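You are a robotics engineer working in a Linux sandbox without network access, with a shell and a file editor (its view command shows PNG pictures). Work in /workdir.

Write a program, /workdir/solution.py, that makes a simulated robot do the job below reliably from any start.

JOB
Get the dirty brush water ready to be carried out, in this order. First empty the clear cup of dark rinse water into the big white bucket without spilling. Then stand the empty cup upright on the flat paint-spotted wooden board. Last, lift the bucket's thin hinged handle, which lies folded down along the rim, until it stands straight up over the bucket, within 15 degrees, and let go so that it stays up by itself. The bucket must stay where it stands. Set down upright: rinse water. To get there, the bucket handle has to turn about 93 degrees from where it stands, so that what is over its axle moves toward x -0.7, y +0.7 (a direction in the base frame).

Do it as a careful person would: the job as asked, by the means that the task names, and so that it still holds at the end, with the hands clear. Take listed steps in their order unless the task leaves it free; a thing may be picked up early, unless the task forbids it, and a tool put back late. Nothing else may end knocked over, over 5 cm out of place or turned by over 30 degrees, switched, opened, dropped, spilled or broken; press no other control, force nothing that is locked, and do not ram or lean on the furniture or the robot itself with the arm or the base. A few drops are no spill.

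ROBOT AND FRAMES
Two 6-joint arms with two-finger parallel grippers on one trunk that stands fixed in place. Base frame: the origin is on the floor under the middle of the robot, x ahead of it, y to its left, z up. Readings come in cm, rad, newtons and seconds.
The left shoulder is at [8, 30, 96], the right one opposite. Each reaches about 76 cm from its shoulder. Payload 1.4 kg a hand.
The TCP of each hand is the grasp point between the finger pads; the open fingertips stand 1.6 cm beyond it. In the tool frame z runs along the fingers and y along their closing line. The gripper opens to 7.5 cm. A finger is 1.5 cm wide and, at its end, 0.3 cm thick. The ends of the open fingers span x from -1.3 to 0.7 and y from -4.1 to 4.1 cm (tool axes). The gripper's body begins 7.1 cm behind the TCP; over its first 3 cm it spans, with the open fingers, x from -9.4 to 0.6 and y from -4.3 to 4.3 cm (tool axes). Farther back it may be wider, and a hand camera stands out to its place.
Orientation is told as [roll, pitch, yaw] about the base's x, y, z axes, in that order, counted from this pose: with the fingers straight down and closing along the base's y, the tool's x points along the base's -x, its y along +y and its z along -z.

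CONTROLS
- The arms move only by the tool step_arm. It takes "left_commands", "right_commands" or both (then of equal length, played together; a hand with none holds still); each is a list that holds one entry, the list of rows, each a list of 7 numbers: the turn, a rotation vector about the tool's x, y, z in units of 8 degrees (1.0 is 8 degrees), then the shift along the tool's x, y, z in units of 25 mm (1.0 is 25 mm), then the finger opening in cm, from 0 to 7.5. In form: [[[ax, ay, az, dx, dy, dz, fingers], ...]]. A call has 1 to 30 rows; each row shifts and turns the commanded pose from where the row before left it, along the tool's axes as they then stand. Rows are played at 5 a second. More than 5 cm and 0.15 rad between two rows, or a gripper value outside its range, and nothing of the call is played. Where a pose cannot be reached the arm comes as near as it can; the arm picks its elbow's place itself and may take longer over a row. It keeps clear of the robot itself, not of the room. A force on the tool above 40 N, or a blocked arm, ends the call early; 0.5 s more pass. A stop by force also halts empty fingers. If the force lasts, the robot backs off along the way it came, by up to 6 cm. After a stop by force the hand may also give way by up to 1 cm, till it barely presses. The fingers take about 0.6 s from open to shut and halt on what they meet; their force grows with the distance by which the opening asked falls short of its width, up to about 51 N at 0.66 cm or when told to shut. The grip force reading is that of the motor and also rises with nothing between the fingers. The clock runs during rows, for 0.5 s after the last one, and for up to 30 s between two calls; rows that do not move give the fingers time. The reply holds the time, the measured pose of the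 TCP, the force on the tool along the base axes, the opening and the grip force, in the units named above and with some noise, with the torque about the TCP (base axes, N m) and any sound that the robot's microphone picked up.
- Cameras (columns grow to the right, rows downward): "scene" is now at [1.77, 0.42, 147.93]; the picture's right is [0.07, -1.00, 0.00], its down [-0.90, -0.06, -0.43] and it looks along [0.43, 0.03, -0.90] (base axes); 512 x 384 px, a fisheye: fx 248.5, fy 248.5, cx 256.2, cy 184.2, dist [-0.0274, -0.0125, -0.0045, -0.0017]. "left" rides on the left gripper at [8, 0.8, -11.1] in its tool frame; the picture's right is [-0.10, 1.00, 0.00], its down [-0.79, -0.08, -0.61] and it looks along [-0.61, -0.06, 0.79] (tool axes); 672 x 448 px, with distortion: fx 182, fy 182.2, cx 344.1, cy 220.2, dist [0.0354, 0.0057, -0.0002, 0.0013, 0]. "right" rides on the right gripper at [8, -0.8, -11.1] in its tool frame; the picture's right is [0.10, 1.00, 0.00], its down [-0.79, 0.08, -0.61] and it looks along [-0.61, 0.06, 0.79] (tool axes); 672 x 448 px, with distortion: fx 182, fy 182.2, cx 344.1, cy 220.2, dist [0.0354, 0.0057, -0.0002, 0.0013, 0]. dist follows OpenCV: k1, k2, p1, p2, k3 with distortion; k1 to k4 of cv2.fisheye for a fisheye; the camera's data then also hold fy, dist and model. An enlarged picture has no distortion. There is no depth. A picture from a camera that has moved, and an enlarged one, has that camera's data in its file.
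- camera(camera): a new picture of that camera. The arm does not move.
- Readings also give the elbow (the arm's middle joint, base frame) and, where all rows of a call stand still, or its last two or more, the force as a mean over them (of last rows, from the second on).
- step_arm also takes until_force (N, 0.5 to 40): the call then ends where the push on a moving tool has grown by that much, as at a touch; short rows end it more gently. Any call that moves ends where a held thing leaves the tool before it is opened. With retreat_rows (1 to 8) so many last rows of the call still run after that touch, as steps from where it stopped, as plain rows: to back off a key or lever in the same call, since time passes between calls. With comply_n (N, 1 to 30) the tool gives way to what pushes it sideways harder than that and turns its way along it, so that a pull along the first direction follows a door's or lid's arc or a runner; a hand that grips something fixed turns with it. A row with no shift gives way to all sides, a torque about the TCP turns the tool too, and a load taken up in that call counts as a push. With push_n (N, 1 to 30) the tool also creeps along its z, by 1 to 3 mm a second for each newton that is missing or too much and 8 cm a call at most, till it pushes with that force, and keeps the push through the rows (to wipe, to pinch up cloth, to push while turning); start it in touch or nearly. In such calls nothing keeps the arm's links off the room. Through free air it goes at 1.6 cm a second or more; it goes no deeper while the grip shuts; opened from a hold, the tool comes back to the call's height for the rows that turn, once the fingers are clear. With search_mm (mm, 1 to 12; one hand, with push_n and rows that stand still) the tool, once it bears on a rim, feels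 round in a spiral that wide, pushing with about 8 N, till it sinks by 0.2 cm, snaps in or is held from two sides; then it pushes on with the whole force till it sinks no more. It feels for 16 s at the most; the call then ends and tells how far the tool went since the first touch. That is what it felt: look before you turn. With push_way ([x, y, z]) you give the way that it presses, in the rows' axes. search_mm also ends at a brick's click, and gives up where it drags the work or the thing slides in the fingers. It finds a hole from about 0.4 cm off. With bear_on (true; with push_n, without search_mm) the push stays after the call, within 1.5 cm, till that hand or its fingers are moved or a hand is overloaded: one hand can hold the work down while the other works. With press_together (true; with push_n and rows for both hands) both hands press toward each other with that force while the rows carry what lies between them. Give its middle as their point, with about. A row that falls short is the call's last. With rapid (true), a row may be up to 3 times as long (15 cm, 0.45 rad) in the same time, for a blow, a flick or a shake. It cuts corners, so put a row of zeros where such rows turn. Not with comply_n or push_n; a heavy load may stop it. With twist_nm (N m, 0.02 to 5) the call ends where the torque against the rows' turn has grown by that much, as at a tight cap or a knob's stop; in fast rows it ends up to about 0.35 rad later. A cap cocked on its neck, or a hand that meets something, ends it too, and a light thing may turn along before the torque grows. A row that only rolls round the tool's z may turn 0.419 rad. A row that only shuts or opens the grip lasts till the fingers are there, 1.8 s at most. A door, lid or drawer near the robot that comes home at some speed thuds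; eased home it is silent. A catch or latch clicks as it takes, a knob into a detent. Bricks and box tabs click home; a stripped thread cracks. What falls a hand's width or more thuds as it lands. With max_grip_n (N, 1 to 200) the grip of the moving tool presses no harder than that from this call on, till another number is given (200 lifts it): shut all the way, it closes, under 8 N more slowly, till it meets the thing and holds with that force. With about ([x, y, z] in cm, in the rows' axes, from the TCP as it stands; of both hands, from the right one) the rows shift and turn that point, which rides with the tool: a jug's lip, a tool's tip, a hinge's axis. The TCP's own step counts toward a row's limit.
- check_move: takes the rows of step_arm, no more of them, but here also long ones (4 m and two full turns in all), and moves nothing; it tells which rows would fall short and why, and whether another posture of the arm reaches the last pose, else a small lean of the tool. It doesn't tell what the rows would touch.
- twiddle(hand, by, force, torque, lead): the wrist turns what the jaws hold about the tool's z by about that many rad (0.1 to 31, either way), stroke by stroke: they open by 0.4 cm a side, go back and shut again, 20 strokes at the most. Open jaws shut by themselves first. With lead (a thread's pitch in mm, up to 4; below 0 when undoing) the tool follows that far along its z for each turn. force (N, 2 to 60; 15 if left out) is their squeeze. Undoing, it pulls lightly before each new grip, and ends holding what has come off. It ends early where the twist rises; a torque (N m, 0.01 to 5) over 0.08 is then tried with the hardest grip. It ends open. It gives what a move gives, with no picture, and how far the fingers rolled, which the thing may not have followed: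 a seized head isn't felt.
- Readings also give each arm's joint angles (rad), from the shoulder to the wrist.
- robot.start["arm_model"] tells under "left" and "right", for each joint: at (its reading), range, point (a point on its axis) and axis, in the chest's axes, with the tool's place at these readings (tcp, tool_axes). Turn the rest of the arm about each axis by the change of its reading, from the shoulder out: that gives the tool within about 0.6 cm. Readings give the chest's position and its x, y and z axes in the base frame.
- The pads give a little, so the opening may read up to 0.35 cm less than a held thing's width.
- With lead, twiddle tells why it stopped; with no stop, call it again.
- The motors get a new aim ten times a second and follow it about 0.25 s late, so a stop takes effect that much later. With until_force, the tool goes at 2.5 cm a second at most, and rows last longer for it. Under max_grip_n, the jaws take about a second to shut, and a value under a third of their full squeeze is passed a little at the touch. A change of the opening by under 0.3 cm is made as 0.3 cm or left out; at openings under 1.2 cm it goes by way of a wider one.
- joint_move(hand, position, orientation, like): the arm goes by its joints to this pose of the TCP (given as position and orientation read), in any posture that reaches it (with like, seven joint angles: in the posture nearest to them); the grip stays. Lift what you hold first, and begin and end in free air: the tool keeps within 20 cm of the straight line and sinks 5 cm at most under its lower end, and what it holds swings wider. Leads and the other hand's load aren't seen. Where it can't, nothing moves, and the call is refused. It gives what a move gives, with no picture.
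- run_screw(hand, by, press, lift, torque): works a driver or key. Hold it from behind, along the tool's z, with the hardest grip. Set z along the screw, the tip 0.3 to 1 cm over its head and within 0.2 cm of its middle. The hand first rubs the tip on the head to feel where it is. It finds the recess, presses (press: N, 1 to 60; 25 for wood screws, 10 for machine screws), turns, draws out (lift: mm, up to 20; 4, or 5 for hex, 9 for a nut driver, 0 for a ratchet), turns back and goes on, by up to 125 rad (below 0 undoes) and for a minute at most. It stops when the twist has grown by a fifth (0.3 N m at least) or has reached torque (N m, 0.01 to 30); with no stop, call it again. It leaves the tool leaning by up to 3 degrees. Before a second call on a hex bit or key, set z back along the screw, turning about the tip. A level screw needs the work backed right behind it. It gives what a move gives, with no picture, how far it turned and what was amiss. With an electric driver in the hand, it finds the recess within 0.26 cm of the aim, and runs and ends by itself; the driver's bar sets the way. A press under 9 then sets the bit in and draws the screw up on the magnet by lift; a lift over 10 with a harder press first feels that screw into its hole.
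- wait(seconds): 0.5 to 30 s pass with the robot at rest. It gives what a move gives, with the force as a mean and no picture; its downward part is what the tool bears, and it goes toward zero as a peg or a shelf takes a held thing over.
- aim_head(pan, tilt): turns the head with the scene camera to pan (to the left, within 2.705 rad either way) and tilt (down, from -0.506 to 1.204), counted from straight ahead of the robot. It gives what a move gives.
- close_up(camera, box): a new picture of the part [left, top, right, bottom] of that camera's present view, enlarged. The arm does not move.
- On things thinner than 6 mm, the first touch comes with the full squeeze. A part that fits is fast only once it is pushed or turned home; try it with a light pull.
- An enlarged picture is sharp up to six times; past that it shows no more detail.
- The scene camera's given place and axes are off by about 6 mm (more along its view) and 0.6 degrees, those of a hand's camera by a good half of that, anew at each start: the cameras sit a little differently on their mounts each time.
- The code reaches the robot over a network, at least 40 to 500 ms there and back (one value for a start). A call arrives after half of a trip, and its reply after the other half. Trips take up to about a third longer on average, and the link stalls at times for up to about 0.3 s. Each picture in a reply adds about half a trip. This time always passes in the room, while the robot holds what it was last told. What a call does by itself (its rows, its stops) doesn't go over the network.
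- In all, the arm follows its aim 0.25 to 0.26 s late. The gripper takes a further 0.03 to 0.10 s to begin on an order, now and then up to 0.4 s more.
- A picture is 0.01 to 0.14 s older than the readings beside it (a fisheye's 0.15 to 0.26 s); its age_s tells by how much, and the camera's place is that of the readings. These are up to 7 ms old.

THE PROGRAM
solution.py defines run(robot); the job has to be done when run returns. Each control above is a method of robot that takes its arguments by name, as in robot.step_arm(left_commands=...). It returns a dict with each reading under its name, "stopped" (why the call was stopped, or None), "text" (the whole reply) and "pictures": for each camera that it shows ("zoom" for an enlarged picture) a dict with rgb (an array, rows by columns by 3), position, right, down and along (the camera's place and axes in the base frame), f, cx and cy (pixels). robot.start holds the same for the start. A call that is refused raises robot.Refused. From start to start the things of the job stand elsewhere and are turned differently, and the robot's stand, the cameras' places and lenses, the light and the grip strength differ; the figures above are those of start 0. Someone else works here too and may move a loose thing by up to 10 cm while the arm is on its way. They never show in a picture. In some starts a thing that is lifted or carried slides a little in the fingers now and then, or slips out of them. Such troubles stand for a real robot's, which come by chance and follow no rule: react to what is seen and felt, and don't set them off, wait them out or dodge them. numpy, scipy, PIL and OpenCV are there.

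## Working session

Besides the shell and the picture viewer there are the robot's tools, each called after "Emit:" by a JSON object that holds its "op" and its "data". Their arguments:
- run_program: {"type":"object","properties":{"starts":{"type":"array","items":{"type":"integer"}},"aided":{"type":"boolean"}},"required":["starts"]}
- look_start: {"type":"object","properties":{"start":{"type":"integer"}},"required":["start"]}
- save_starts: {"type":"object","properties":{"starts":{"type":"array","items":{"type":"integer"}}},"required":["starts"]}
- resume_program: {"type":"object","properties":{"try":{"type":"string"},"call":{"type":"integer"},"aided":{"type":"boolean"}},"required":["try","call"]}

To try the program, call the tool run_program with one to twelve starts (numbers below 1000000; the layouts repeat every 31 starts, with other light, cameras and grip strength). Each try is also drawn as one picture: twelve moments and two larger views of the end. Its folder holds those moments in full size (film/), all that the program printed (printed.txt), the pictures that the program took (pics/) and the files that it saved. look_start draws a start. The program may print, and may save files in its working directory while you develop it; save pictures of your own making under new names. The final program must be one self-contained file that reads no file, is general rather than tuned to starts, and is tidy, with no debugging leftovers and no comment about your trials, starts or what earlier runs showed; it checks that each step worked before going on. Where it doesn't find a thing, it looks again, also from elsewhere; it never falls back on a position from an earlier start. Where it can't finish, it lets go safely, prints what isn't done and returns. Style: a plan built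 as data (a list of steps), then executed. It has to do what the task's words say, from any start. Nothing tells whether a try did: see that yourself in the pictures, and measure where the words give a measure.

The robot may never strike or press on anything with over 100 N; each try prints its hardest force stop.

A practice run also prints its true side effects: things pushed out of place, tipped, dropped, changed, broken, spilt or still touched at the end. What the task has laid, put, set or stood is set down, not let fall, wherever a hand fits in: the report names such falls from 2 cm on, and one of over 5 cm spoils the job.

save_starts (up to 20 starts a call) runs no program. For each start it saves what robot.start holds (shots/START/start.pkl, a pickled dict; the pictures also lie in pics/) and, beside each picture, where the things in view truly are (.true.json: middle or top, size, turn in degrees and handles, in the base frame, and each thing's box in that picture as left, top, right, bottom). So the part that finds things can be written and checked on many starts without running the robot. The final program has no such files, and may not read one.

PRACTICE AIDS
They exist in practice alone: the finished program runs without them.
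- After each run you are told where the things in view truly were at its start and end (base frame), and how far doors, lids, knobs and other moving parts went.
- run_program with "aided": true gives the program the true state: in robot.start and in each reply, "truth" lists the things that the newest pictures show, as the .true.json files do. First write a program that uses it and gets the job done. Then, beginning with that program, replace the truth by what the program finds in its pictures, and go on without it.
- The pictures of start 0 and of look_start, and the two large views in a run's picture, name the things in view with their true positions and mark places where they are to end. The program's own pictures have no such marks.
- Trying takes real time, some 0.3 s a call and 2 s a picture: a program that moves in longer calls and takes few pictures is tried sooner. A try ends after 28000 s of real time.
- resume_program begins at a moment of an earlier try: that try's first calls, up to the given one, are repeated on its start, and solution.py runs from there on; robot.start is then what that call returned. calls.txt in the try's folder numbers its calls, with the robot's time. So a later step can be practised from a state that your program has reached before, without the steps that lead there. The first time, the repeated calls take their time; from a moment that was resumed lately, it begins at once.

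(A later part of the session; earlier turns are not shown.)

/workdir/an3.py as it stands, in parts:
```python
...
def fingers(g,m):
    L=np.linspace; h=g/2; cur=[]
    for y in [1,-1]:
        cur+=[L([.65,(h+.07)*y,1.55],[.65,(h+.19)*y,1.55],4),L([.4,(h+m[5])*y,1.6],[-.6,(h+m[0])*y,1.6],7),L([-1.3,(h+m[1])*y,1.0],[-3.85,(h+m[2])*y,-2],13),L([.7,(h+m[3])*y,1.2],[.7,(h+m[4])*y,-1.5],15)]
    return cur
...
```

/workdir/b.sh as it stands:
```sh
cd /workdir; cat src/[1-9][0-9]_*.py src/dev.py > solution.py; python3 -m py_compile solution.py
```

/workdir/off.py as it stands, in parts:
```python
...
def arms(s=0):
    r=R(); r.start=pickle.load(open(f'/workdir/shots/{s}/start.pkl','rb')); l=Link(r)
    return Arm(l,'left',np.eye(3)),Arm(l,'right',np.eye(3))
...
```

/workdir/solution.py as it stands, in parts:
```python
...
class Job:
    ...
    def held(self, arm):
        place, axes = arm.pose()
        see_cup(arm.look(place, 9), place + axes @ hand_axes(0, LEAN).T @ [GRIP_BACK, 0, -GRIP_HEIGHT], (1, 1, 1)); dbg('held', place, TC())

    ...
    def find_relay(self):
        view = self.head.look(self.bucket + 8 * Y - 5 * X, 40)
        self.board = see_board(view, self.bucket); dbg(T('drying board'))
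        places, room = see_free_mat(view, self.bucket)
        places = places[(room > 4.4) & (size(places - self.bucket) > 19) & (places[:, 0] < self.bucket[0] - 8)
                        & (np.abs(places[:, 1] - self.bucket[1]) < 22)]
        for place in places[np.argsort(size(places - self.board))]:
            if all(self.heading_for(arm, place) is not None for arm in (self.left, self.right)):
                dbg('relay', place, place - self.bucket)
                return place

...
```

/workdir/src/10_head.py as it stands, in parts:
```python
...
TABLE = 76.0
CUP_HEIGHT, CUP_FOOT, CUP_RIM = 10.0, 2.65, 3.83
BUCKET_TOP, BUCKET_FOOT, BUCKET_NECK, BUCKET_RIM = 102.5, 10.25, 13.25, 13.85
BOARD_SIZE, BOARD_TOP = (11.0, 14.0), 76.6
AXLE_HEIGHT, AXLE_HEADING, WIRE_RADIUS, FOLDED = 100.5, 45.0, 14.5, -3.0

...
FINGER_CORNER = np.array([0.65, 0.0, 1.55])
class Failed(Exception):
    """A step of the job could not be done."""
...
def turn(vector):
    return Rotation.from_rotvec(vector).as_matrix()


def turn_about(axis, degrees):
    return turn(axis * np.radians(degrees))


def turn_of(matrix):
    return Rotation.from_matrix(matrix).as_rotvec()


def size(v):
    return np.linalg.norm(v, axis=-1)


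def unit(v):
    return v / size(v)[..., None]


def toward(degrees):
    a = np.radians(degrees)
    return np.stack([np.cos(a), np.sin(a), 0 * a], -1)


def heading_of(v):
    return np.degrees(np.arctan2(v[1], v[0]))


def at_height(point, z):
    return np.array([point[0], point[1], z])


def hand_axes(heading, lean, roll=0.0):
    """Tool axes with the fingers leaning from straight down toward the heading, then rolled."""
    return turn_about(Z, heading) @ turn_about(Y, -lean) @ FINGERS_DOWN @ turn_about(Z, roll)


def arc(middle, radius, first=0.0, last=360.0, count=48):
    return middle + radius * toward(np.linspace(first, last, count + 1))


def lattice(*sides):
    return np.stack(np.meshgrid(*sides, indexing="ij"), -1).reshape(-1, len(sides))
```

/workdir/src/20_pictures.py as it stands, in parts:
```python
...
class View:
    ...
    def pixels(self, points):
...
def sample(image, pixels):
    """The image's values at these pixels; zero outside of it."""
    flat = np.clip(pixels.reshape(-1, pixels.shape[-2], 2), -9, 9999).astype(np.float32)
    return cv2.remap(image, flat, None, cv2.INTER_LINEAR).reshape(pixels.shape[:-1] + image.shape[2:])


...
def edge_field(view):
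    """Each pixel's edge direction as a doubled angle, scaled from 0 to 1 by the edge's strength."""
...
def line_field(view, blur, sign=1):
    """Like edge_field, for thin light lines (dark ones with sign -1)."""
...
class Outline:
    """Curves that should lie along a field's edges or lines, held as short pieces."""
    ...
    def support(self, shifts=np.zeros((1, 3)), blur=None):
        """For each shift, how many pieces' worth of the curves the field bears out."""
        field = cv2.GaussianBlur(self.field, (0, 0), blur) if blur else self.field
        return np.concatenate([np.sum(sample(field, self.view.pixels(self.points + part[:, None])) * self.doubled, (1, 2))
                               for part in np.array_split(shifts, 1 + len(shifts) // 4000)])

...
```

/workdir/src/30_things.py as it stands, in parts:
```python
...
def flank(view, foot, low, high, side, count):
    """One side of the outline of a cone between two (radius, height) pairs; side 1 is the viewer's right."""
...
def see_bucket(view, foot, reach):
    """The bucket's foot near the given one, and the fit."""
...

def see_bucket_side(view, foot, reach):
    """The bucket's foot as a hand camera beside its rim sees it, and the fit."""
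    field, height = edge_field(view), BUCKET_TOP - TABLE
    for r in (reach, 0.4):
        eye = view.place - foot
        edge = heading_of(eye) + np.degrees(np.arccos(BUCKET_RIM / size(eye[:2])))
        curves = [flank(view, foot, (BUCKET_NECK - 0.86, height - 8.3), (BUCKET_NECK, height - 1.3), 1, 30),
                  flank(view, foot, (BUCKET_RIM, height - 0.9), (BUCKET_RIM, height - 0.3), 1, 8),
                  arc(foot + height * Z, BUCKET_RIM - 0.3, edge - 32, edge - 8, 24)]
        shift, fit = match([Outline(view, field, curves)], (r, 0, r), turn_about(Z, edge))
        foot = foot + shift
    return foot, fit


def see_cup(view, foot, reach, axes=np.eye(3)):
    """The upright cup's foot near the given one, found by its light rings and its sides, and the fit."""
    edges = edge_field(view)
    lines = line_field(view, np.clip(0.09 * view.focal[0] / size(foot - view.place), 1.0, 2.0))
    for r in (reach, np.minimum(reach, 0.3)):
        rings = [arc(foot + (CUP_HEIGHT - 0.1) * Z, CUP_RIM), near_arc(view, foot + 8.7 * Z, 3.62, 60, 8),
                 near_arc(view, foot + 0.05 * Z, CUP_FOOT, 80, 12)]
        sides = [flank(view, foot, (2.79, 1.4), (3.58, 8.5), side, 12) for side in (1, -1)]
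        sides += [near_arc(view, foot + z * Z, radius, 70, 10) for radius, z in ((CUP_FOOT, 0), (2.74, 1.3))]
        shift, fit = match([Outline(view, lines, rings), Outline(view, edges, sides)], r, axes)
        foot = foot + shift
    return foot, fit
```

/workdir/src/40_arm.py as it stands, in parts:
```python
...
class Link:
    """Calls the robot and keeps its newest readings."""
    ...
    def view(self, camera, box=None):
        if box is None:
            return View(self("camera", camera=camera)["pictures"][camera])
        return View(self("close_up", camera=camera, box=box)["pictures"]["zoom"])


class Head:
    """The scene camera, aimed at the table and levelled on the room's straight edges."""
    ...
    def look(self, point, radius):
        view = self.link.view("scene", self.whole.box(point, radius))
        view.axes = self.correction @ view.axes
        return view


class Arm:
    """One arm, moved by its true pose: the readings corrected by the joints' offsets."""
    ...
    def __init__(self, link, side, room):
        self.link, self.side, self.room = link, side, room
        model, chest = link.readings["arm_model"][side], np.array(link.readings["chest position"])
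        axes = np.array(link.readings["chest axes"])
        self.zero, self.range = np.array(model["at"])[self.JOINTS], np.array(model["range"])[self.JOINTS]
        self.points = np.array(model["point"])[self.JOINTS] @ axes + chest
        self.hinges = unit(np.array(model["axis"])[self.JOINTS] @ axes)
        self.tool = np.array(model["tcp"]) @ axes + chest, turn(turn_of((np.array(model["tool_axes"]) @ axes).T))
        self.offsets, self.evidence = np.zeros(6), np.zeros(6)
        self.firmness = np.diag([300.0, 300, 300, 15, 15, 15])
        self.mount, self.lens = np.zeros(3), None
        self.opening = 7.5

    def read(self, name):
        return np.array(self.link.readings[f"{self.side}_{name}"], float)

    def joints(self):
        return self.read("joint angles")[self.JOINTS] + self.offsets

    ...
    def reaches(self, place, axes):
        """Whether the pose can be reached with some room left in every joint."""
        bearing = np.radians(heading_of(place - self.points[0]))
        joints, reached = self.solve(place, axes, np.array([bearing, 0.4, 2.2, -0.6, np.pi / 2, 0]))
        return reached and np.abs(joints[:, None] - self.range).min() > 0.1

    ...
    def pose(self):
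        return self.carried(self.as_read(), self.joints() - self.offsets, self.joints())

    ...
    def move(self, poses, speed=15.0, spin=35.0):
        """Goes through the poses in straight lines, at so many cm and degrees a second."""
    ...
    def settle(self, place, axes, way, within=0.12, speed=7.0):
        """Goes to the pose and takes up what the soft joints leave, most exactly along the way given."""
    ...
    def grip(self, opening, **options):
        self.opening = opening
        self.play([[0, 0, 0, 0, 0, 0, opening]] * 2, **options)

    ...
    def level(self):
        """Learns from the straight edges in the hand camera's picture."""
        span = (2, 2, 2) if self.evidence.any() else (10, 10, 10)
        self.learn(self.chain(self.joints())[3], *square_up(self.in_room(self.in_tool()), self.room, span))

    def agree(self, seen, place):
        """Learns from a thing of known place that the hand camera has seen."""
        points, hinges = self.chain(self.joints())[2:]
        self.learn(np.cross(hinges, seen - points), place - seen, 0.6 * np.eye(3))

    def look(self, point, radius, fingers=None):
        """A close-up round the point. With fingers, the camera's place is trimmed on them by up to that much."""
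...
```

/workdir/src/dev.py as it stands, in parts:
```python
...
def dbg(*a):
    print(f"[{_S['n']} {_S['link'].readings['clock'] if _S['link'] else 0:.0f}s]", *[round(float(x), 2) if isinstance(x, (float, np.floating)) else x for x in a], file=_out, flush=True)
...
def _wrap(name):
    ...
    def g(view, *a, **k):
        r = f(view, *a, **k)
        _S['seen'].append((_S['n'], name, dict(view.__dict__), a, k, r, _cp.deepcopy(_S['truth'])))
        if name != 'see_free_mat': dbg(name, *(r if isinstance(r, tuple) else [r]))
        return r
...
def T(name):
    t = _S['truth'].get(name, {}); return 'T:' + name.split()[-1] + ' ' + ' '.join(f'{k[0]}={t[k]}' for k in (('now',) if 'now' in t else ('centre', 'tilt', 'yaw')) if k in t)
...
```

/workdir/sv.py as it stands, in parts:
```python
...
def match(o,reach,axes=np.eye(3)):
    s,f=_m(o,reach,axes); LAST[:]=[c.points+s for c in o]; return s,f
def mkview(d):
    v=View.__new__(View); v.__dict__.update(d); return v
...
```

View /workdir/v/a.png

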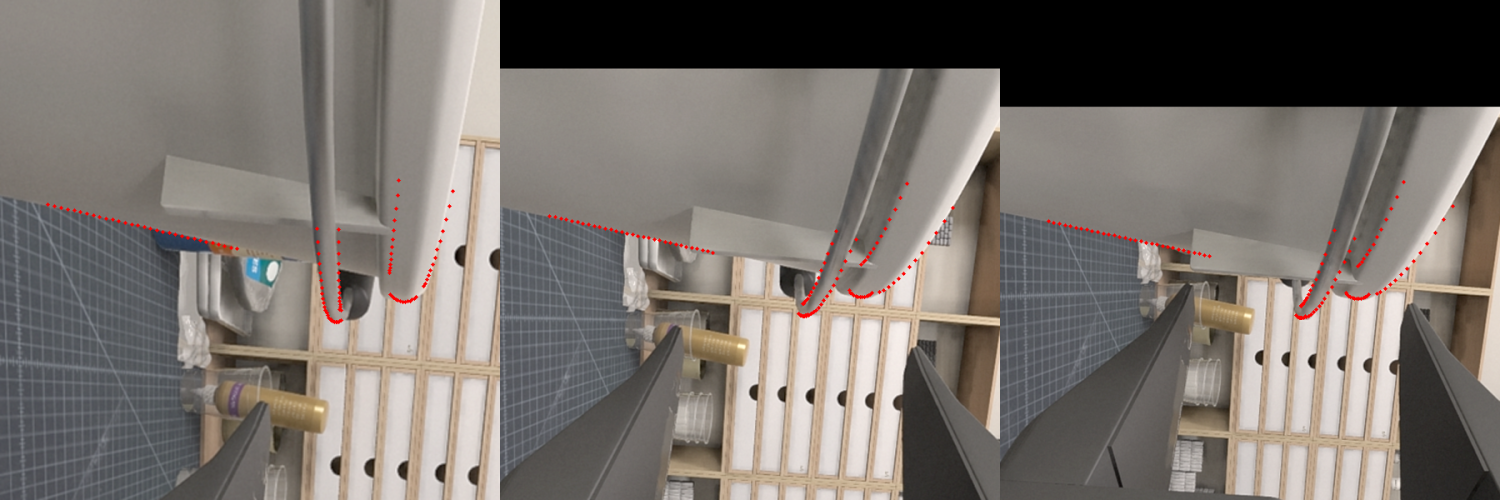

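```bash
cd /workdir; python3 - <<'E'
p='/workdir/src/30_things.py'; s=open(p).read()
old=s[s.index("def see_bucket_side("):s.index("def see_cup(")]
new='''def swing(angle):
    """The turn that raises the handle from level by this angle."""
    return turn_about(toward(AXLE_HEADING), -angle)


def wire(foot, angle, first, last, count):
    """A part of the raised handle, given by the headings that it spans when level."""
    return foot + (AXLE_HEIGHT - TABLE) * Z + arc(0, WIRE_RADIUS, first, last, count) @ swing(angle).T


def tube(view, curve, radius):
    """The two sides of the outline of a round rod along the curve."""
    across = unit(np.cross(np.gradient(curve, axis=0), curve - view.place))
    return [curve + radius * across, curve - radius * across]


def see_rim(view, foot, out, up):
    """The bucket's foot, up to so far out and up from the given one, as seen from beside its rim; and the fit."""
    field = edge_field(view)
    for reach in ((out, 0, up), (0.3, 0, 0.3)):
        eye = view.place - foot
        edge = heading_of(eye) + np.degrees(np.arccos(BUCKET_RIM / size(eye[:2])))
        bead = foot + (BUCKET_TOP - TABLE - BEAD) * Z
        handle = wire(foot, FOLDED, edge - 36, edge - 2, 20)
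        round_end = arc(0, 1, -50, 50, 10) @ np.array([toward(edge), Z, Z])
        curves = tube(view, handle, WIRE) + tube(view, arc(bead, BUCKET_RIM - BEAD, edge - 36, edge - 6, 14), BEAD)
        curves += [handle[-1] + WIRE * round_end, bead + (BUCKET_RIM - BEAD) * toward(edge) + BEAD * round_end,
                   flank(view, foot, (12.16, 15.2), (12.84, 20.7), 1, 30)]
        shift, fit = match([Outline(view, field, curves)], reach, turn_about(Z, edge))
        foot = foot + shift
    return foot, fit


def see_handle(view, foot):
    """The handle's angle over level, found by its wire and its black sleeve, and the fit."""
    edges, dark = edge_field(view), line_field(view, 0.6 * view.focal[0] / size(foot - view.place), -1)
    thin = line_field(view, 1.2) + line_field(view, 1.2, -1)
    middle, shifts, fits = AXLE_HEADING - 90, lattice(*[(-0.3, 0, 0.3)] * 3), {}
    for angle in range(int(FOLDED), 180, 2):
        sleeve = wire(foot, angle, middle - 16, middle + 16, 12)
        ends = [wire(foot, angle, middle + 22 * side, middle + 75 * side, 16) for side in (1, -1)]
        outlines = [Outline(view, edges, tube(view, sleeve, 0.9)), Outline(view, dark, [sleeve]), Outline(view, thin, ends)]
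        fits[angle] = sum(o.support(shifts) for o in outlines).max() / sum(len(o.points) for o in outlines)
    return max(fits.items(), key=lambda item: item[1])


'''
s=s.replace(old,new); open(p,'w').write(s)
p='/workdir/src/10_head.py'; s=open(p).read()
s=s.replace("100.5, 45.0, 14.5, -3.0","100.5, 45.0, 14.45, -3.0\nBEAD, WIRE = 0.6, 0.2"); open(p,'w').write(s)
p='/workdir/src/40_arm.py'; s=open(p).read()
s=s.replace('''        """Whether the pose can be reached with some room left in every joint."""''','''        """Whether the pose can be reached with room left in every joint and toward the trunk."""''')
s=s.replace("        return reached and np.abs(joints[:, None] - self.range).min() > 0.1","        return reached and np.abs(joints[:, None] - self.range).min() > 0.1 and joints[0] * self.outward > -1.2 and joints[2] > 0.5")
s=s.replace("        self.link, self.side, self.room = link, side, room\n","        self.link, self.side, self.room = link, side, room\n        self.outward = 1 if side == \"left\" else -1\n")
open(p,'w').write(s)
E
cat > src/35_table.py <<'E'
class TableMap:
    """The table round the bucket as if seen from straight above: where it shows bare mat, and where wood."""

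    STEP = 0.25

    def __init__(self, view, bucket, height):
        xs, ys = np.arange(-26, 26, self.STEP), np.arange(-50, 50, self.STEP)
        self.places = (lattice(xs, ys, [0]) + at_height(bucket, height)).reshape(len(xs), len(ys), 3)
        image = np.log(cv2.GaussianBlur(view.rgb.astype(np.float32), (0, 0), 1.5) + 5)
        colour, distance = sample(image, view.pixels(self.places)), size(self.places - bucket)
        seen = colour.min(-1) > 1
        colour -= np.median(colour[seen & (distance > 20) & (xs > -12)[:, None]], 0)
        light, warmth = colour.mean(-1), colour[..., 0] - colour[..., 2]
        white = np.median(warmth[distance < 8])
        self.wood = seen & (light > 0.4) & (warmth > white + 0.1)
        self.blue = seen & (light < 0.4) & (warmth < 0.4 * white)
        self.bare = seen & (light < 0.5) & (np.abs(warmth) < 0.22)


def see_board(view, bucket):
    """The middle of the board's top, found as a wooden oblong on the blue mat, and the share of it that shows."""
    table = TableMap(view, bucket, BOARD_TOP)
    wood, side = table.wood.astype(np.float32), np.arange(-11, 11.01, table.STEP)
    best = -np.inf
    for heading in range(0, 180, 5):
        beyond = np.max(np.abs(lattice(side, side) @ turn_about(Z, heading)[:2, :2]) - np.array(BOARD_SIZE) / 2, -1)
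        inside, around = (part.reshape(len(side), -1) / part.sum() for part in (beyond < 0, np.abs(beyond - 1) < 1))
        score = cv2.filter2D(wood - table.blue, -1, inside - around)
        if score.max() > best:
            best, cell = score.max(), np.unravel_index(score.argmax(), score.shape)
            found = table.places[cell], cv2.filter2D(wood, -1, inside - around)[cell]
    return found


def see_free_mat(view, bucket):
    """Places on the table, each with the distance up to which the mat round it is bare."""
    table = TableMap(view, bucket, TABLE)
    bare = cv2.morphologyEx(table.bare.astype(np.uint8), cv2.MORPH_CLOSE, np.ones((3, 3)))
    room = cv2.distanceTransform(bare, cv2.DIST_L2, 5) * table.STEP
    return table.places[::4, ::4].reshape(-1, 3), room[::4, ::4].ravel()


E
cat > src/50_job.py <<'E'
# ---------------------------------------------------------------- the job

LEAN, GRIP_BACK, GRIP_HEIGHT, GRIP_FORCE = 60.0, 0.6, 5.0, 8.0
CARRY_HEIGHT = 111.5
WAY_TO_CUP = [(13.0, 19.0), (9.0, 12.0), (5.5, 5.8), (GRIP_BACK, GRIP_HEIGHT)]
WAY_WITH_CUP = [(7.0, 10.0), (GRIP_BACK, 8.0), (GRIP_BACK, GRIP_HEIGHT)]
HAND_CORNERS = np.vstack([lattice([0], (-4.1, 4.1), [1.6]), lattice((-9.4, 0.6), (-5.8, 5.8), (-7, -10)),
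                          lattice((-13, 11), (-3.6, 3.6), (-13, -17, -21, -25))])


def beside_cup(foot, heading, back=GRIP_BACK, up=GRIP_HEIGHT):
    """The hand's pose so far behind and above a cup's foot; by default, the pose that grips the cup."""
    return foot + up * Z - back * toward(heading), hand_axes(heading, LEAN)


def at_handle(foot, angle, radius, up=0.0):
    """The pose with the fingers astride the handle's wire, their corners so far from the axle's middle."""
    axes = hand_axes(AXLE_HEADING - 15, 90, 90)
    place = radius * toward(AXLE_HEADING - 135) + up * Z - axes @ FINGER_CORNER
    return foot + (AXLE_HEIGHT - TABLE) * Z + swing(angle) @ place, swing(angle) @ axes


class Job:
    """The robot, what it knows of the things, and the actions that the plan is made of."""

    def __init__(self, robot):
        self.link = Link(robot)
        self.head = Head(self.link)
        self.arms = {side: Arm(self.link, side, self.head.room) for side in ("right", "left")}
        self.bucket = self.board = None
        self.finger_radius = BUCKET_RIM + 0.25

    # ---- looking with the head

    def search(self, what, find, least_fit):
        """What find sees; if it isn't sure, the head turns and looks again."""
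        for aim in (None, (0.3, 0.95), (-0.3, 0.95), (0.0, 0.85)):
            if aim:
                self.head.aim(*aim)
            found, fit = find()
            if fit > least_fit:
                return found
        raise Failed(f"{what} is not to be seen")

    def find_bucket(self):
        def find():
            middle = np.array([57, 0, TABLE])
            foot = see_bucket(self.head.look(middle + 12 * Z, 42), middle, 22)[0]
            return see_bucket(self.head.look(foot + 14 * Z, 22), foot, 3)
        return self.search("the bucket", find, 0.3)

    def table_view(self):
        return self.head.look(self.bucket + [-5, 10, 0], 40)

    def find_board(self):
        return self.search("the board", lambda: see_board(self.table_view(), self.bucket), 0.3)

    def find_cup(self, height=TABLE):
        def find():
            found = []
            for side in (-32, 0, 32):
                middle = at_height(self.bucket + [-1, side, 0], height)
                foot = see_cup(self.head.look(middle + 7 * Z, 27), middle, (19, 19, 0))[0]
                found.append(see_cup(self.head.look(foot + 5 * Z, 12), foot, (2, 2, 0)))
            return max(found, key=lambda item: item[1])
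        return self.search("the cup", find, 0.27)

    # ---- moving about

    def gap(self, place, axes):
        """How far a hand in this pose keeps from the bucket, with its spout and ears."""
        corners = place + HAND_CORNERS @ axes.T
        bulge = np.interp(corners[:, 2], [TABLE, BUCKET_TOP - 7, BUCKET_TOP - 1], [BUCKET_FOOT, 12.7, 15.5])
        return np.min(size((corners - self.bucket)[:, :2]) - bulge)

    def heading_for(self, arm, foot, way):
        """The best heading for the arm's way to a cup's place, and how awkward it is (infinite: none will do)."""
        choices = []
        for bend in range(-64, 65, 8):
            heading = heading_of(foot - arm.points[0]) + bend
            poses = [beside_cup(foot, heading, *stage) for stage in way]
            gap = min(self.gap(*pose) for pose in poses)
            if gap > 0.3:
                choices.append((abs(bend) / 40 + max(0, 3 - gap), heading, poses))
        for cost, heading, poses in sorted(choices, key=lambda choice: choice[0]):
            if all(arm.reaches(*pose) for pose in poses):
                return heading, cost
        return None, np.inf

    def go_round(self, arm, goal, goal_axes, speed=18.0):
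        """Takes the hand to the pose, passing the bucket on the robot's side."""
        place, axes = arm.pose()
        berth = min(24.0, *size((np.array([place, goal]) - self.bucket)[:, :2]))
        poses = []
        for share in np.linspace(0, 1, 2 + int(size(goal - place) / 7))[1:]:
            x, y, z = place + share * (goal - place) - self.bucket
            if abs(y) < berth:
                x = min(x, -np.sqrt(berth ** 2 - y ** 2))
            poses.append((self.bucket + [x, y, z], axes @ turn(share * turn_of(axes.T @ goal_axes))))
        arm.move(poses, speed)

    def rest(self, arm, height=102.0):
        return np.array([27, 45 * arm.outward, height]), hand_axes(25 * arm.outward, LEAN)

    def clear_view(self, arm):
        """Lifts the hand from where it starts and takes it aside."""
        place, axes = arm.pose()
        arm.move([(at_height(place - 2 * X, max(place[2], TABLE + 21)), axes), self.rest(arm)], 20)

    def withdraw(self, arm):
        """Opens the hand, draws it back level and takes it aside."""
        if size((arm.pose()[0] - self.rest(arm)[0])[:2]) < 5:
            return
        if arm.opening < 4:
            arm.grip(7.5)
        place, axes = arm.pose()
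        back = -toward(heading_of(axes[:, 2]))
        for distance in (8, 6, 0):
            clear = place + distance * back + 2.5 * Z
            poses = [(clear, axes), (at_height(clear, max(clear[2], TABLE + 17)), axes)]
            if all(arm.reaches(*pose) for pose in poses):
                arm.move(poses, 9)
                break
        self.go_round(arm, *self.rest(arm, max(102.0, arm.pose()[0][2])))

    def survey(self, _):
        self.bucket = self.find_bucket()
        self.board = self.find_board()

    # ---- the cup

    def holds_cup(self, arm):
        return arm.opening == 0 and 2 * CUP_FOOT < arm.read("opening") < 7.4

    def take_cup(self, arm):
        """Grips the cup from the side, making sure on the way that it is still there, and lifts it a little."""
        if self.holds_cup(arm):
            return
        cup = self.find_cup()
        heading = self.heading_for(arm, cup, WAY_TO_CUP)[0]
        if heading is None:
            raise Failed(f"the {arm.side} hand can't get at the cup")
        frame, across = turn_about(Z, heading), toward(heading + 90)
        self.go_round(arm, *beside_cup(cup, heading, *WAY_TO_CUP[0]))
        arm.level()
        arm.look(arm.pose()[0], 7, fingers=(1.3, 1.3, 1.3))
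        foot, fit = see_cup(arm.look(cup + 6 * Z, 11), cup, (3, 3, 2), frame)
        if fit < 0.22 or size(foot - cup) > 2.8:
            raise Failed("the cup isn't where it was")
        arm.agree(foot + CUP_HEIGHT * Z, cup + CUP_HEIGHT * Z)
        foot = see_cup(arm.look(cup + 6 * Z, 11), cup, (2, 2, 1.5), frame)[0]
        for stage in WAY_TO_CUP[1:-1]:
            arm.settle(*beside_cup(foot, heading, *stage), across)
            seen, fit = see_cup(arm.look(foot + 6 * Z, 9, fingers=(0.3, 0.3, 0)), foot, (0.5, 1.5, 0.5), frame)
            aside = (seen - foot) @ across
            if fit < 0.16 or abs(aside) > 0.9:
                raise Failed("the cup isn't where it was")
            foot = foot + aside * across
        arm.settle(*beside_cup(foot, heading), across)
        arm.grip(0, max_grip_n=GRIP_FORCE)
        if self.holds_cup(arm):
            place, axes = arm.pose()
            arm.move([(place + 3.5 * Z - toward(heading), axes)], 4)
        if not self.holds_cup(arm):
            raise Failed("the cup isn't in the hand")

    def pour(self, arm):
        """Carries the cup over the rim and tips it sideways and a little forward, past the lower finger."""
        line = (self.bucket - arm.points[0])[:2]
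        heading = heading_of(line)
        upright, way = hand_axes(heading - 25, LEAN), toward(heading - 90)

        def tipped(angle):
            tip = turn_about(toward(heading), angle)
            short = np.interp(angle, (0, 45), (8, np.clip(size(line) - 58, 1, 6)))
            lip = self.bucket - short * toward(heading) + np.interp(angle, (0, 45), (CUP_RIM, -1)) * way
            place = lip - tip @ ((CUP_HEIGHT - GRIP_HEIGHT) * Z + CUP_RIM * way)
            return at_height(place, CARRY_HEIGHT + np.interp(angle, (80, 110), (0, 2))), tip @ upright

        place, axes = arm.pose()
        if place[2] < CARRY_HEIGHT - 3:
            rise = self.bucket + 27 * toward(-117)
            arm.move([(at_height(rise, place[2] + 1), axes), (at_height(rise, CARRY_HEIGHT), upright)], 12)
        arm.move([tipped(0)], 12)
        held(arm)
        arm.move([tipped(angle) for angle in range(10, 111, 10)], 8, 18)
        self.link("wait", seconds=2)
        arm.move([tipped(angle) for angle in range(96, -1, -24)], 12, 40)
        held(arm)

    def lower_cup(self, arm):
        """Lowers the cup in small steps till the hand sinks no further."""
        for _ in range(9):
            place, axes = arm.pose()
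            arm.move([(place - 0.5 * Z, axes)], 3)
            if place[2] - arm.pose()[0][2] < 0.13:
                held(arm)
                return
        raise Failed("the cup met nothing to stand on")

    def hover(self, arm, foot):
        """Brings the held cup to a little above this place. Gives the hand's heading."""
        heading = self.heading_for(arm, foot, WAY_WITH_CUP)[0]
        if heading is None:
            raise Failed(f"the {arm.side} hand can't get to the cup's place")
        if arm.pose()[0][2] > BUCKET_TOP:
            place, axes = beside_cup(foot, heading, *WAY_WITH_CUP[0])
            arm.move([(at_height(place, CARRY_HEIGHT + 1), axes), (place, axes)])
        self.go_round(arm, *beside_cup(foot, heading, *WAY_WITH_CUP[1]), 10)
        held(arm)
        return heading

    def pass_cup(self, arm):
        """Stands the cup on bare mat that both hands reach, as near to the board as may be."""
        self.board = self.find_board()
        places, room = see_free_mat(self.free_view, self.bucket)
        offset = places - self.bucket
        good = (room > 4) & (np.abs(size(offset) - 21.5) < 2.5) & (offset[:, 0] < -8)
        costs = np.maximum(0, 5.2 - room[good]) * 1.5 + size(places[good] - self.board) / 20
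        best, least = None, np.inf
        for cost, place in sorted(zip(costs, places[good]), key=lambda pair: pair[0]):
            for hand in self.arms.values():
                if cost < least:
                    cost += self.heading_for(hand, place, WAY_WITH_CUP if hand is arm else WAY_TO_CUP)[1]
            if cost < least:
                best, least = place, cost
        if best is None:
            raise Failed("there is no free place that both hands reach")
        dbg('relay', best - self.bucket, least)
        arm.move([beside_cup(best, self.hover(arm, best), up=GRIP_HEIGHT + 1.2)], 5)
        self.lower_cup(arm)

    def put_on_board(self, arm):
        """Stands the cup on the middle of the board, following the board if it has been moved."""
        self.board = self.find_board()
        for _ in range(3):
            aim, heading = self.board, self.hover(arm, self.board)
            self.board = self.find_board()
            if size(self.board - aim) < 1.2:
                break
        arm.move([beside_cup(aim, heading, up=GRIP_HEIGHT + 1.2)], 5)
        self.lower_cup(arm)

    def check_cup(self, _):
        self.board = self.find_board()
        if size(self.find_cup(BOARD_TOP) - self.board) > 2.4:
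            raise Failed("the cup isn't on the middle of the board")

    # ---- the handle

    def handle_angle(self):
        angle, fit = see_handle(self.head.look(self.bucket + 29 * Z, 20), self.bucket)
        return angle if fit > 0.3 else FOLDED

    def lift_off_rim(self, arm):
        """Slips the lower finger's corner under the wire and closes the hand, which lifts the wire past the rim."""
        foot, out = self.bucket, toward(AXLE_HEADING - 135)
        place, axes = at_handle(foot, 0, BUCKET_RIM + 2, 2.1)
        arm.opening = 7.5
        arm.move([(place - 9 * axes[:, 2] - 3 * Z, axes), (place, axes)])
        foot, fit = see_rim(arm.look(foot + 24 * Z + 14 * out, 8, fingers=(0.4, 0.4, 0)), foot, 2.0, 1.2)
        for _ in range(4):
            arm.settle(*at_handle(foot, 0, self.finger_radius, 2.1), out, within=0.08)
            foot, fit = see_rim(arm.look(foot + 24 * Z + 14 * out, 8, fingers=(0.3, 0.3, 0)), foot, 0.6, 0.6)
            miss = (arm.pose()[0] - at_handle(foot, 0, self.finger_radius)[0]) @ out
            dbg('radius', self.finger_radius + miss)
            if abs(miss) < 0.1:
                break
        arm.grip(1.0, max_grip_n=GRIP_FORCE)
        f2 = see_rim(arm.look(foot + 24 * Z + 14 * out, 8), foot, 0.3, 0.3)[0]
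        dbg('shut', self.finger_radius + (arm.pose()[0] - at_handle(f2, 0, self.finger_radius)[0]) @ out, arm.read('opening'), T('bucket handle'), T('bucket'))
        if arm.read("opening") > 1.5:
            self.finger_radius += 0.15
            raise Failed("the finger caught under the rim")
        arm.move([at_handle(foot, 10, self.finger_radius, 2.1), at_handle(foot, 18, 13.6, 1.4), at_handle(foot, 35, 12.4)], 3, 15)
        return foot

    def raise_handle(self, arm):
        """Leads the handle upright with its wire loose between the fingers."""
        self.bucket = foot = self.find_bucket()
        angle = self.handle_angle()
        if angle < 30:
            foot, angle = self.lift_off_rim(arm), 35
        else:
            place, axes = at_handle(foot, angle, 12.4)
            arm.opening = 4.0
            arm.move([(place - 10 * axes[:, 2], axes)])
            arm.move([(place, axes)], 6)
            arm.grip(1.0, max_grip_n=GRIP_FORCE)
        arm.move([at_handle(foot, a, 12.4) for a in np.linspace(angle, 90 + 2 * np.sign(90 - angle), 8)[1:]], 5, 20)
        arm.look(arm.pose()[0], 9); dbg('top', T('bucket handle'), T('bucket'))
        arm.grip(4.0)

    def check_handle(self, _):
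        angle = self.handle_angle()
        if angle < 30:
            self.finger_radius -= 0.15
        if abs(angle - 90) > 8:
            raise Failed(f"the handle stands at {angle:.0f} degrees")


PLAN = [
    ("move the right hand out of the view", "right", [Job.clear_view]),
    ("move the left hand out of the view", "left", [Job.clear_view]),
    ("find the bucket and the board", "right", [Job.survey, lambda j, a: setattr(j, 'free_view', j.table_view())]),
    ("empty the cup into the bucket", "right", [Job.take_cup, Job.pour]),
    ("pass the cup to the left hand", "right", [Job.take_cup, Job.pass_cup, Job.withdraw]),
    ("stand the cup on the board", "left", [Job.take_cup, Job.put_on_board, Job.withdraw, Job.check_cup]),
    ("raise the bucket's handle", "right", [Job.raise_handle, Job.withdraw, Job.check_handle]),
]
ATTEMPTS = 3


def run(robot):
    job = Job(robot)
    for number, (name, side, actions) in enumerate(PLAN):
        arm = job.arms[side]
        for _ in range(ATTEMPTS):
            try:
                for action in actions:
                    dbg('==', action.__name__, side)
                    action(job, arm)
                break
            except (Failed, robot.Refused) as trouble:
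                print(f"{name}: {trouble}"); dbg('FAILED', trouble)
                if not job.holds_cup(arm):
                    job.withdraw(arm)
        else:
            print("Not done:", "; ".join(step[0] for step in PLAN[number:]))
            return
E
python3 - <<'E'
p='/workdir/src/50_job.py'; s=open(p).read()
s=s.replace('''        self.board = self.find_board()
        places, room''','''        places, room''')
open(p,'w').write(s)
p='/workdir/src/dev.py'; s=open(p).read()
s+='''def held(arm):
    place, axes = arm.pose(); f = place + axes @ hand_axes(0, LEAN).T @ [GRIP_BACK, 0, -GRIP_HEIGHT]
    v = arm.look(place - Z, 9); v.tool = (place, axes); r = see_cup(v, f, (.6, .3, .6)); dbg('held', r[0] - f, arm.read('opening'), place)
'''
s=s.replace("dbg(name, *(r if isinstance(r, tuple) else [r]))","dbg(name, *(r if isinstance(r, tuple) else [r]), T(dict(see_cup='rinse water cup', see_board='drying board', see_handle='bucket handle').get(name, 'bucket')))")
open(p,'w').write(s)
E
sh b.sh
cat > t3.py <<'E'
from sv import *
import time
for run in sys.argv[1:]:
  for n,name,d,a,k,r,t in seen(run):
    if name=='see_board':
        t0=time.time(); print(run,n,see_board(mkview(d),a[0]),t.get('drying board',{}).get('centre'),round(time.time()-t0,2))
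E
python3 t3.py 013_start0 013_start8 013_start13 013_start17
```

```text
013_start0 8 (array([56.25, 28.27, 76.6 ]), np.float32(0.9311043)) [56.0, 28.0, 76.3] 0.21
013_start8 8 (array([45.39, 27.79, 76.6 ]), np.float32(0.9360307)) [46.0, 28.0, 76.3] 0.17
013_start13 8 (array([56.38, 18.36, 76.6 ]), np.float32(0.92480856)) [56.0, 18.0, 76.3] 0.18
013_start17 8 (array([47.02, 23.92, 76.6 ]), np.float32(0.920539)) [46.7, 23.6, 76.3] 0.19
```

Emit:
{"op": "run_program", "data": {"starts": [0,8,13,17], "aided": true}}

```text
start 0: the program ran to its end; ended at 51 s after 40 calls; force stops 0; side effects: rinse cup is still touched; picture: runs/014_start0/film.png
truly, at the start (base frame, cm): rinse water cup middle [54.4, -31.5, 81.0], turned -99.0 degrees; bucket middle [60.0, 2.0, 89.2], turned 45.0 degrees; drying board middle [56.0, 28.0, 76.3], turned 0.0 degrees; bucket handle middle [69.4, -7.4, 99.8], turned to 93.0 degrees (shut 93.0, open -93.0); used paper towel middle [52.5, -51.0, 76.4], its own corners [[61.8, -47.1, 76.9], [45.2, -44.5, 76.0], [43.3, -55.1, 76.4], [59.8, -57.6, 76.3]], 100% lying open; grey floor tile middle [73.0, 29.0, 76.4], turned -85.0 degrees; single doorway tile middle [73.0, 37.5, 78.9], turned -90.0 degrees; coiled steel cable middle [50.3, -82.0, 105.7]; palette lid middle [62.9, -35.3, 76.9], turned -90.0 degrees; fine paint brush middle [68.8, -51.0, 76.3], turned 86.0 degrees; overhead camera middle [64.6, -34.0, 102.7], turned to -35.0 degrees (shut -35.0, open 35.0); castle grey paint bottle cap middle [74.5, -59.5, 87.5], turned -150.0 degrees; bare floor tile middle [81.5, 29.0, 76.3], turned -93.0 degrees; castle grey paint bottle middle [74.5, -59.5, 81.2], turned -150.0 degrees; corner doorway tile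 middle [71.5, -39.2, 78.9], turned 160.0 degrees; primed floor tile middle [81.5, 37.0, 76.4], turned -89.0 degrees
truly, at the end (base frame, cm): rinse water cup middle [43.6, 12.0, 112.2], turned -89.0 degrees; bucket middle [60.0, 2.0, 89.2], turned 45.0 degrees; drying board middle [56.0, 28.0, 76.3], turned 0.0 degrees; bucket handle middle [69.4, -7.4, 99.8], turned to 93.0 degrees (shut 93.0, open -93.0)
truly, parts that move: bucket handle turns from 93 (shut) to -93 (open) degrees: 93 at the start, 93 to 93 on the way, 93 at the end; overhead camera turns from -35 (shut) to 35 (open) degrees: -35 at the start, -35 to -35 on the way, -35 at the end; overhead camera record key slides from 0 (shut) to 2 (open) mm: -0 at the start, -0 to -0 on the way, -0 at the end
pass the cup to the left hand: the right arm stopped: out of reach
pass the cup to the left hand: the right arm stopped: out of reach
pass the cup to the left hand: the right arm stopped: out of reach
Not done: pass the cup to the left hand; stand the cup on the board; raise the bucket's handle

start 8: the program ran to its end; ended at 58 s after 40 calls; force stops 0; side effects: rinse cup is still touched; picture: runs/014_start8/film.png
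truly, at the start (base frame, cm): rinse water cup middle [55.0, -24.7, 81.0], turned -93.0 degrees; bucket middle [50.0, 2.0, 89.2], turned 45.0 degrees; drying board middle [46.0, 28.0, 76.3], turned 0.0 degrees; bucket handle middle [59.4, -7.4, 99.8], turned to 93.0 degrees (shut 93.0, open -93.0); palette lid middle [52.9, -35.3, 76.9], turned -90.0 degrees; grey floor tile middle [63.0, 29.0, 76.4], turned -85.0 degrees; used paper towel middle [42.5, -51.0, 76.4], its own corners [[51.8, -47.1, 76.9], [35.2, -44.5, 76.0], [33.3, -55.1, 76.4], [49.8, -57.6, 76.3]], 100% lying open; single doorway tile middle [63.0, 37.5, 78.9], turned -90.0 degrees; overhead camera middle [54.6, -34.0, 102.7], turned to -35.0 degrees (shut -35.0, open 35.0); bare floor tile middle [71.5, 29.0, 76.3], turned -93.0 degrees; corner doorway tile middle [61.5, -39.2, 78.9], turned 160.0 degrees; primed floor tile middle [71.5, 37.0, 76.4], turned -89.0 degrees; fine paint brush middle [58.8, -51.0, 76.3], turned 86.0 degrees; yellow stippling brush middle [70.2, 52.6, 76.4], turned -6.0 degrees; black ink pot lid middle [81.5, 30.0, 79.9], turned -90.0 degrees; black ink pot middle [81.5, 30.0, 78.0], turned -90.0 degrees
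truly, at the end (base frame, cm): rinse water cup middle [32.0, -15.8, 89.1], turned -89.0 degrees; bucket middle [50.0, 2.0, 89.2], turned 45.0 degrees; drying board middle [46.0, 28.0, 76.3], turned 0.0 degrees; bucket handle middle [59.4, -7.4, 99.8], turned to 93.0 degrees (shut 93.0, open -93.0); palette lid middle [52.9, -35.3, 76.9], turned -90.0 degrees; overhead camera middle [54.6, -34.0, 102.7], turned to -35.0 degrees (shut -35.0, open 35.0); used paper towel middle [42.5, -51.0, 76.4], its own corners [[51.8, -47.1, 76.9], [35.2, -44.5, 76.0], [33.3, -55.1, 76.4], [49.8, -57.6, 76.3]], 100% lying open; corner doorway tile middle [61.5, -39.2, 78.9], turned 160.0 degrees; single doorway tile middle [63.0, 37.5, 78.9], turned -90.0 degrees; grey floor tile middle [63.0, 29.0, 76.4], turned -85.0 degrees
truly, parts that move: bucket handle turns from 93 (shut) to -93 (open) degrees: 93 at the start, 93 to 93 on the way, 93 at the end; overhead camera turns from -35 (shut) to 35 (open) degrees: -35 at the start, -35 to -35 on the way, -35 at the end; overhead camera record key slides from 0 (shut) to 2 (open) mm: -0 at the start, -0 to -0 on the way, -0 at the end
pass the cup to the left hand: the right arm stopped: out of reach
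pass the cup to the left hand: the right arm stopped: out of reach
pass the cup to the left hand: the right arm stopped: out of reach
Not done: pass the cup to the left hand; stand the cup on the board; raise the bucket's handle

start 13: the program ran to its end; ended at 131 s after 110 calls; force stops 0; side effects: rinse cup is still touched; picture: runs/014_start13/film.png
truly, at the start (base frame, cm): rinse water cup middle [64.7, -34.3, 81.0], turned 91.0 degrees; bucket middle [60.0, -8.0, 89.2], turned 45.0 degrees; drying board middle [56.0, 18.0, 76.3], turned 0.0 degrees; palette lid middle [62.9, -45.3, 76.9], turned -90.0 degrees; overhead camera middle [64.6, -44.0, 102.7], turned to -35.0 degrees (shut -35.0, open 35.0); used paper towel middle [52.5, -61.0, 76.4], its own corners [[61.8, -57.1, 76.9], [45.2, -54.5, 76.0], [43.3, -65.1, 76.4], [59.8, -67.6, 76.3]], 100% lying open; single doorway tile middle [73.0, 27.5, 78.9], turned -90.0 degrees; grey floor tile middle [73.0, 19.0, 76.4], turned -85.0 degrees; primed floor tile middle [81.5, 27.0, 76.4], turned -89.0 degrees; fine paint brush middle [68.8, -61.0, 76.3], turned 86.0 degrees; bare floor tile middle [81.5, 19.0, 76.3], turned -93.0 degrees
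truly, at the end (base frame, cm): rinse water cup middle [47.8, 7.9, 83.8], turned 100.0 degrees; bucket middle [60.0, -8.0, 89.2], turned 45.0 degrees; drying board middle [56.0, 18.0, 76.3], turned 0.0 degrees; bucket handle middle [69.4, -17.4, 99.8], turned to 93.0 degrees (shut 93.0, open -93.0); grey floor tile middle [73.0, 19.0, 76.4], turned -85.0 degrees; single doorway tile middle [73.0, 27.5, 78.9], turned -90.0 degrees; bare floor tile middle [81.5, 19.0, 76.3], turned -93.0 degrees; overhead camera middle [64.6, -44.0, 102.7], turned to -35.0 degrees (shut -35.0, open 35.0); primed floor tile middle [81.5, 27.0, 76.4], turned -89.0 degrees; used paper towel middle [52.5, -61.0, 76.4], its own corners [[61.8, -57.1, 76.9], [45.2, -54.5, 76.0], [43.3, -65.1, 76.4], [59.8, -67.6, 76.3]], 100% lying open; earth stone paint bottle cap middle [87.8, 6.4, 87.0], turned -98.0 degrees; earth stone paint bottle middle [87.8, 6.4, 81.1], turned -98.0 degrees; palette lid middle [62.9, -45.3, 76.9], turned -90.0 degrees
truly, parts that move: overhead camera turns from -35 (shut) to 35 (open) degrees: -35 at the start, -35 to -35 on the way, -35 at the end; bucket handle turns from 93 (shut) to -93 (open) degrees: 93 at the start, 93 to 93 on the way, 93 at the end; overhead camera record key slides from 0 (shut) to 2 (open) mm: -0 at the start, -0 to -0 on the way, -0 at the end
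stand the cup on the board: the board is not to be seen
stand the cup on the board: the board is not to be seen
stand the cup on the board: the board is not to be seen
Not done: stand the cup on the board; raise the bucket's handle

start 17: the program ran to its end; ended at 67 s after 47 calls; force stops 0; side effects: none; picture: runs/014_start17/film.png
truly, at the start (base frame, cm): rinse water cup middle [42.4, -40.2, 81.0], turned -140.0 degrees; bucket middle [50.0, -3.0, 89.2], turned 45.0 degrees; drying board middle [46.7, 23.6, 76.3], turned -179.0 degrees; bucket handle middle [59.4, -12.4, 99.8], turned to 93.0 degrees (shut 93.0, open -93.0); used paper towel middle [42.5, -56.0, 76.4], its own corners [[51.8, -52.1, 76.9], [35.2, -49.5, 76.0], [33.3, -60.1, 76.4], [49.8, -62.6, 76.3]], 100% lying open; single doorway tile middle [63.0, 32.5, 78.9], turned -90.0 degrees; grey floor tile middle [63.0, 24.0, 76.4], turned -85.0 degrees; palette lid middle [52.9, -40.3, 76.9], turned -90.0 degrees; fine paint brush middle [58.8, -56.0, 76.3], turned 86.0 degrees; primed floor tile middle [71.5, 32.0, 76.4], turned -89.0 degrees; overhead camera middle [54.6, -39.0, 102.7], turned to -35.0 degrees (shut -35.0, open 35.0); bare floor tile middle [71.5, 24.0, 76.3], turned -93.0 degrees; castle grey paint bottle cap middle [64.5, -64.5, 87.5], turned -150.0 degrees; corner doorway tile middle [61.5, -44.2, 78.9], turned 160.0 degrees; coiled steel cable middle [40.3, -87.0, 105.7]; castle grey paint bottle middle [64.5, -64.5, 81.2], turned -150.0 degrees
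truly, at the end (base frame, cm): rinse water cup middle [36.8, 13.0, 81.0], turned -107.0 degrees; bucket middle [50.0, -3.0, 89.2], turned 45.0 degrees; drying board middle [46.7, 23.6, 76.3], turned -179.0 degrees; bucket handle middle [59.4, -12.4, 99.8], turned to 93.0 degrees (shut 93.0, open -93.0); overhead camera middle [54.6, -39.0, 102.7], turned to -35.0 degrees (shut -35.0, open 35.0); palette lid middle [52.9, -40.3, 76.9], turned -90.0 degrees; used paper towel middle [42.5, -56.0, 76.4], its own corners [[51.8, -52.1, 76.9], [35.2, -49.5, 76.0], [33.3, -60.1, 76.4], [49.8, -62.6, 76.3]], 100% lying open; corner doorway tile middle [61.5, -44.2, 78.9], turned 160.0 degrees; single doorway tile middle [63.0, 32.5, 78.9], turned -90.0 degrees
truly, parts that move: bucket handle turns from 93 (shut) to -93 (open) degrees: 93 at the start, 93 to 93 on the way, 93 at the end; overhead camera turns from -35 (shut) to 35 (open) degrees: -35 at the start, -35 to -35 on the way, -35 at the end; overhead camera record key slides from 0 (shut) to 2 (open) mm: -0 at the start, -0 to -0 on the way, -0 at the end
pass the cup to the left hand: the right arm stopped: out of reach
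CRASH Failed('the right arm stopped: out of reach')
```

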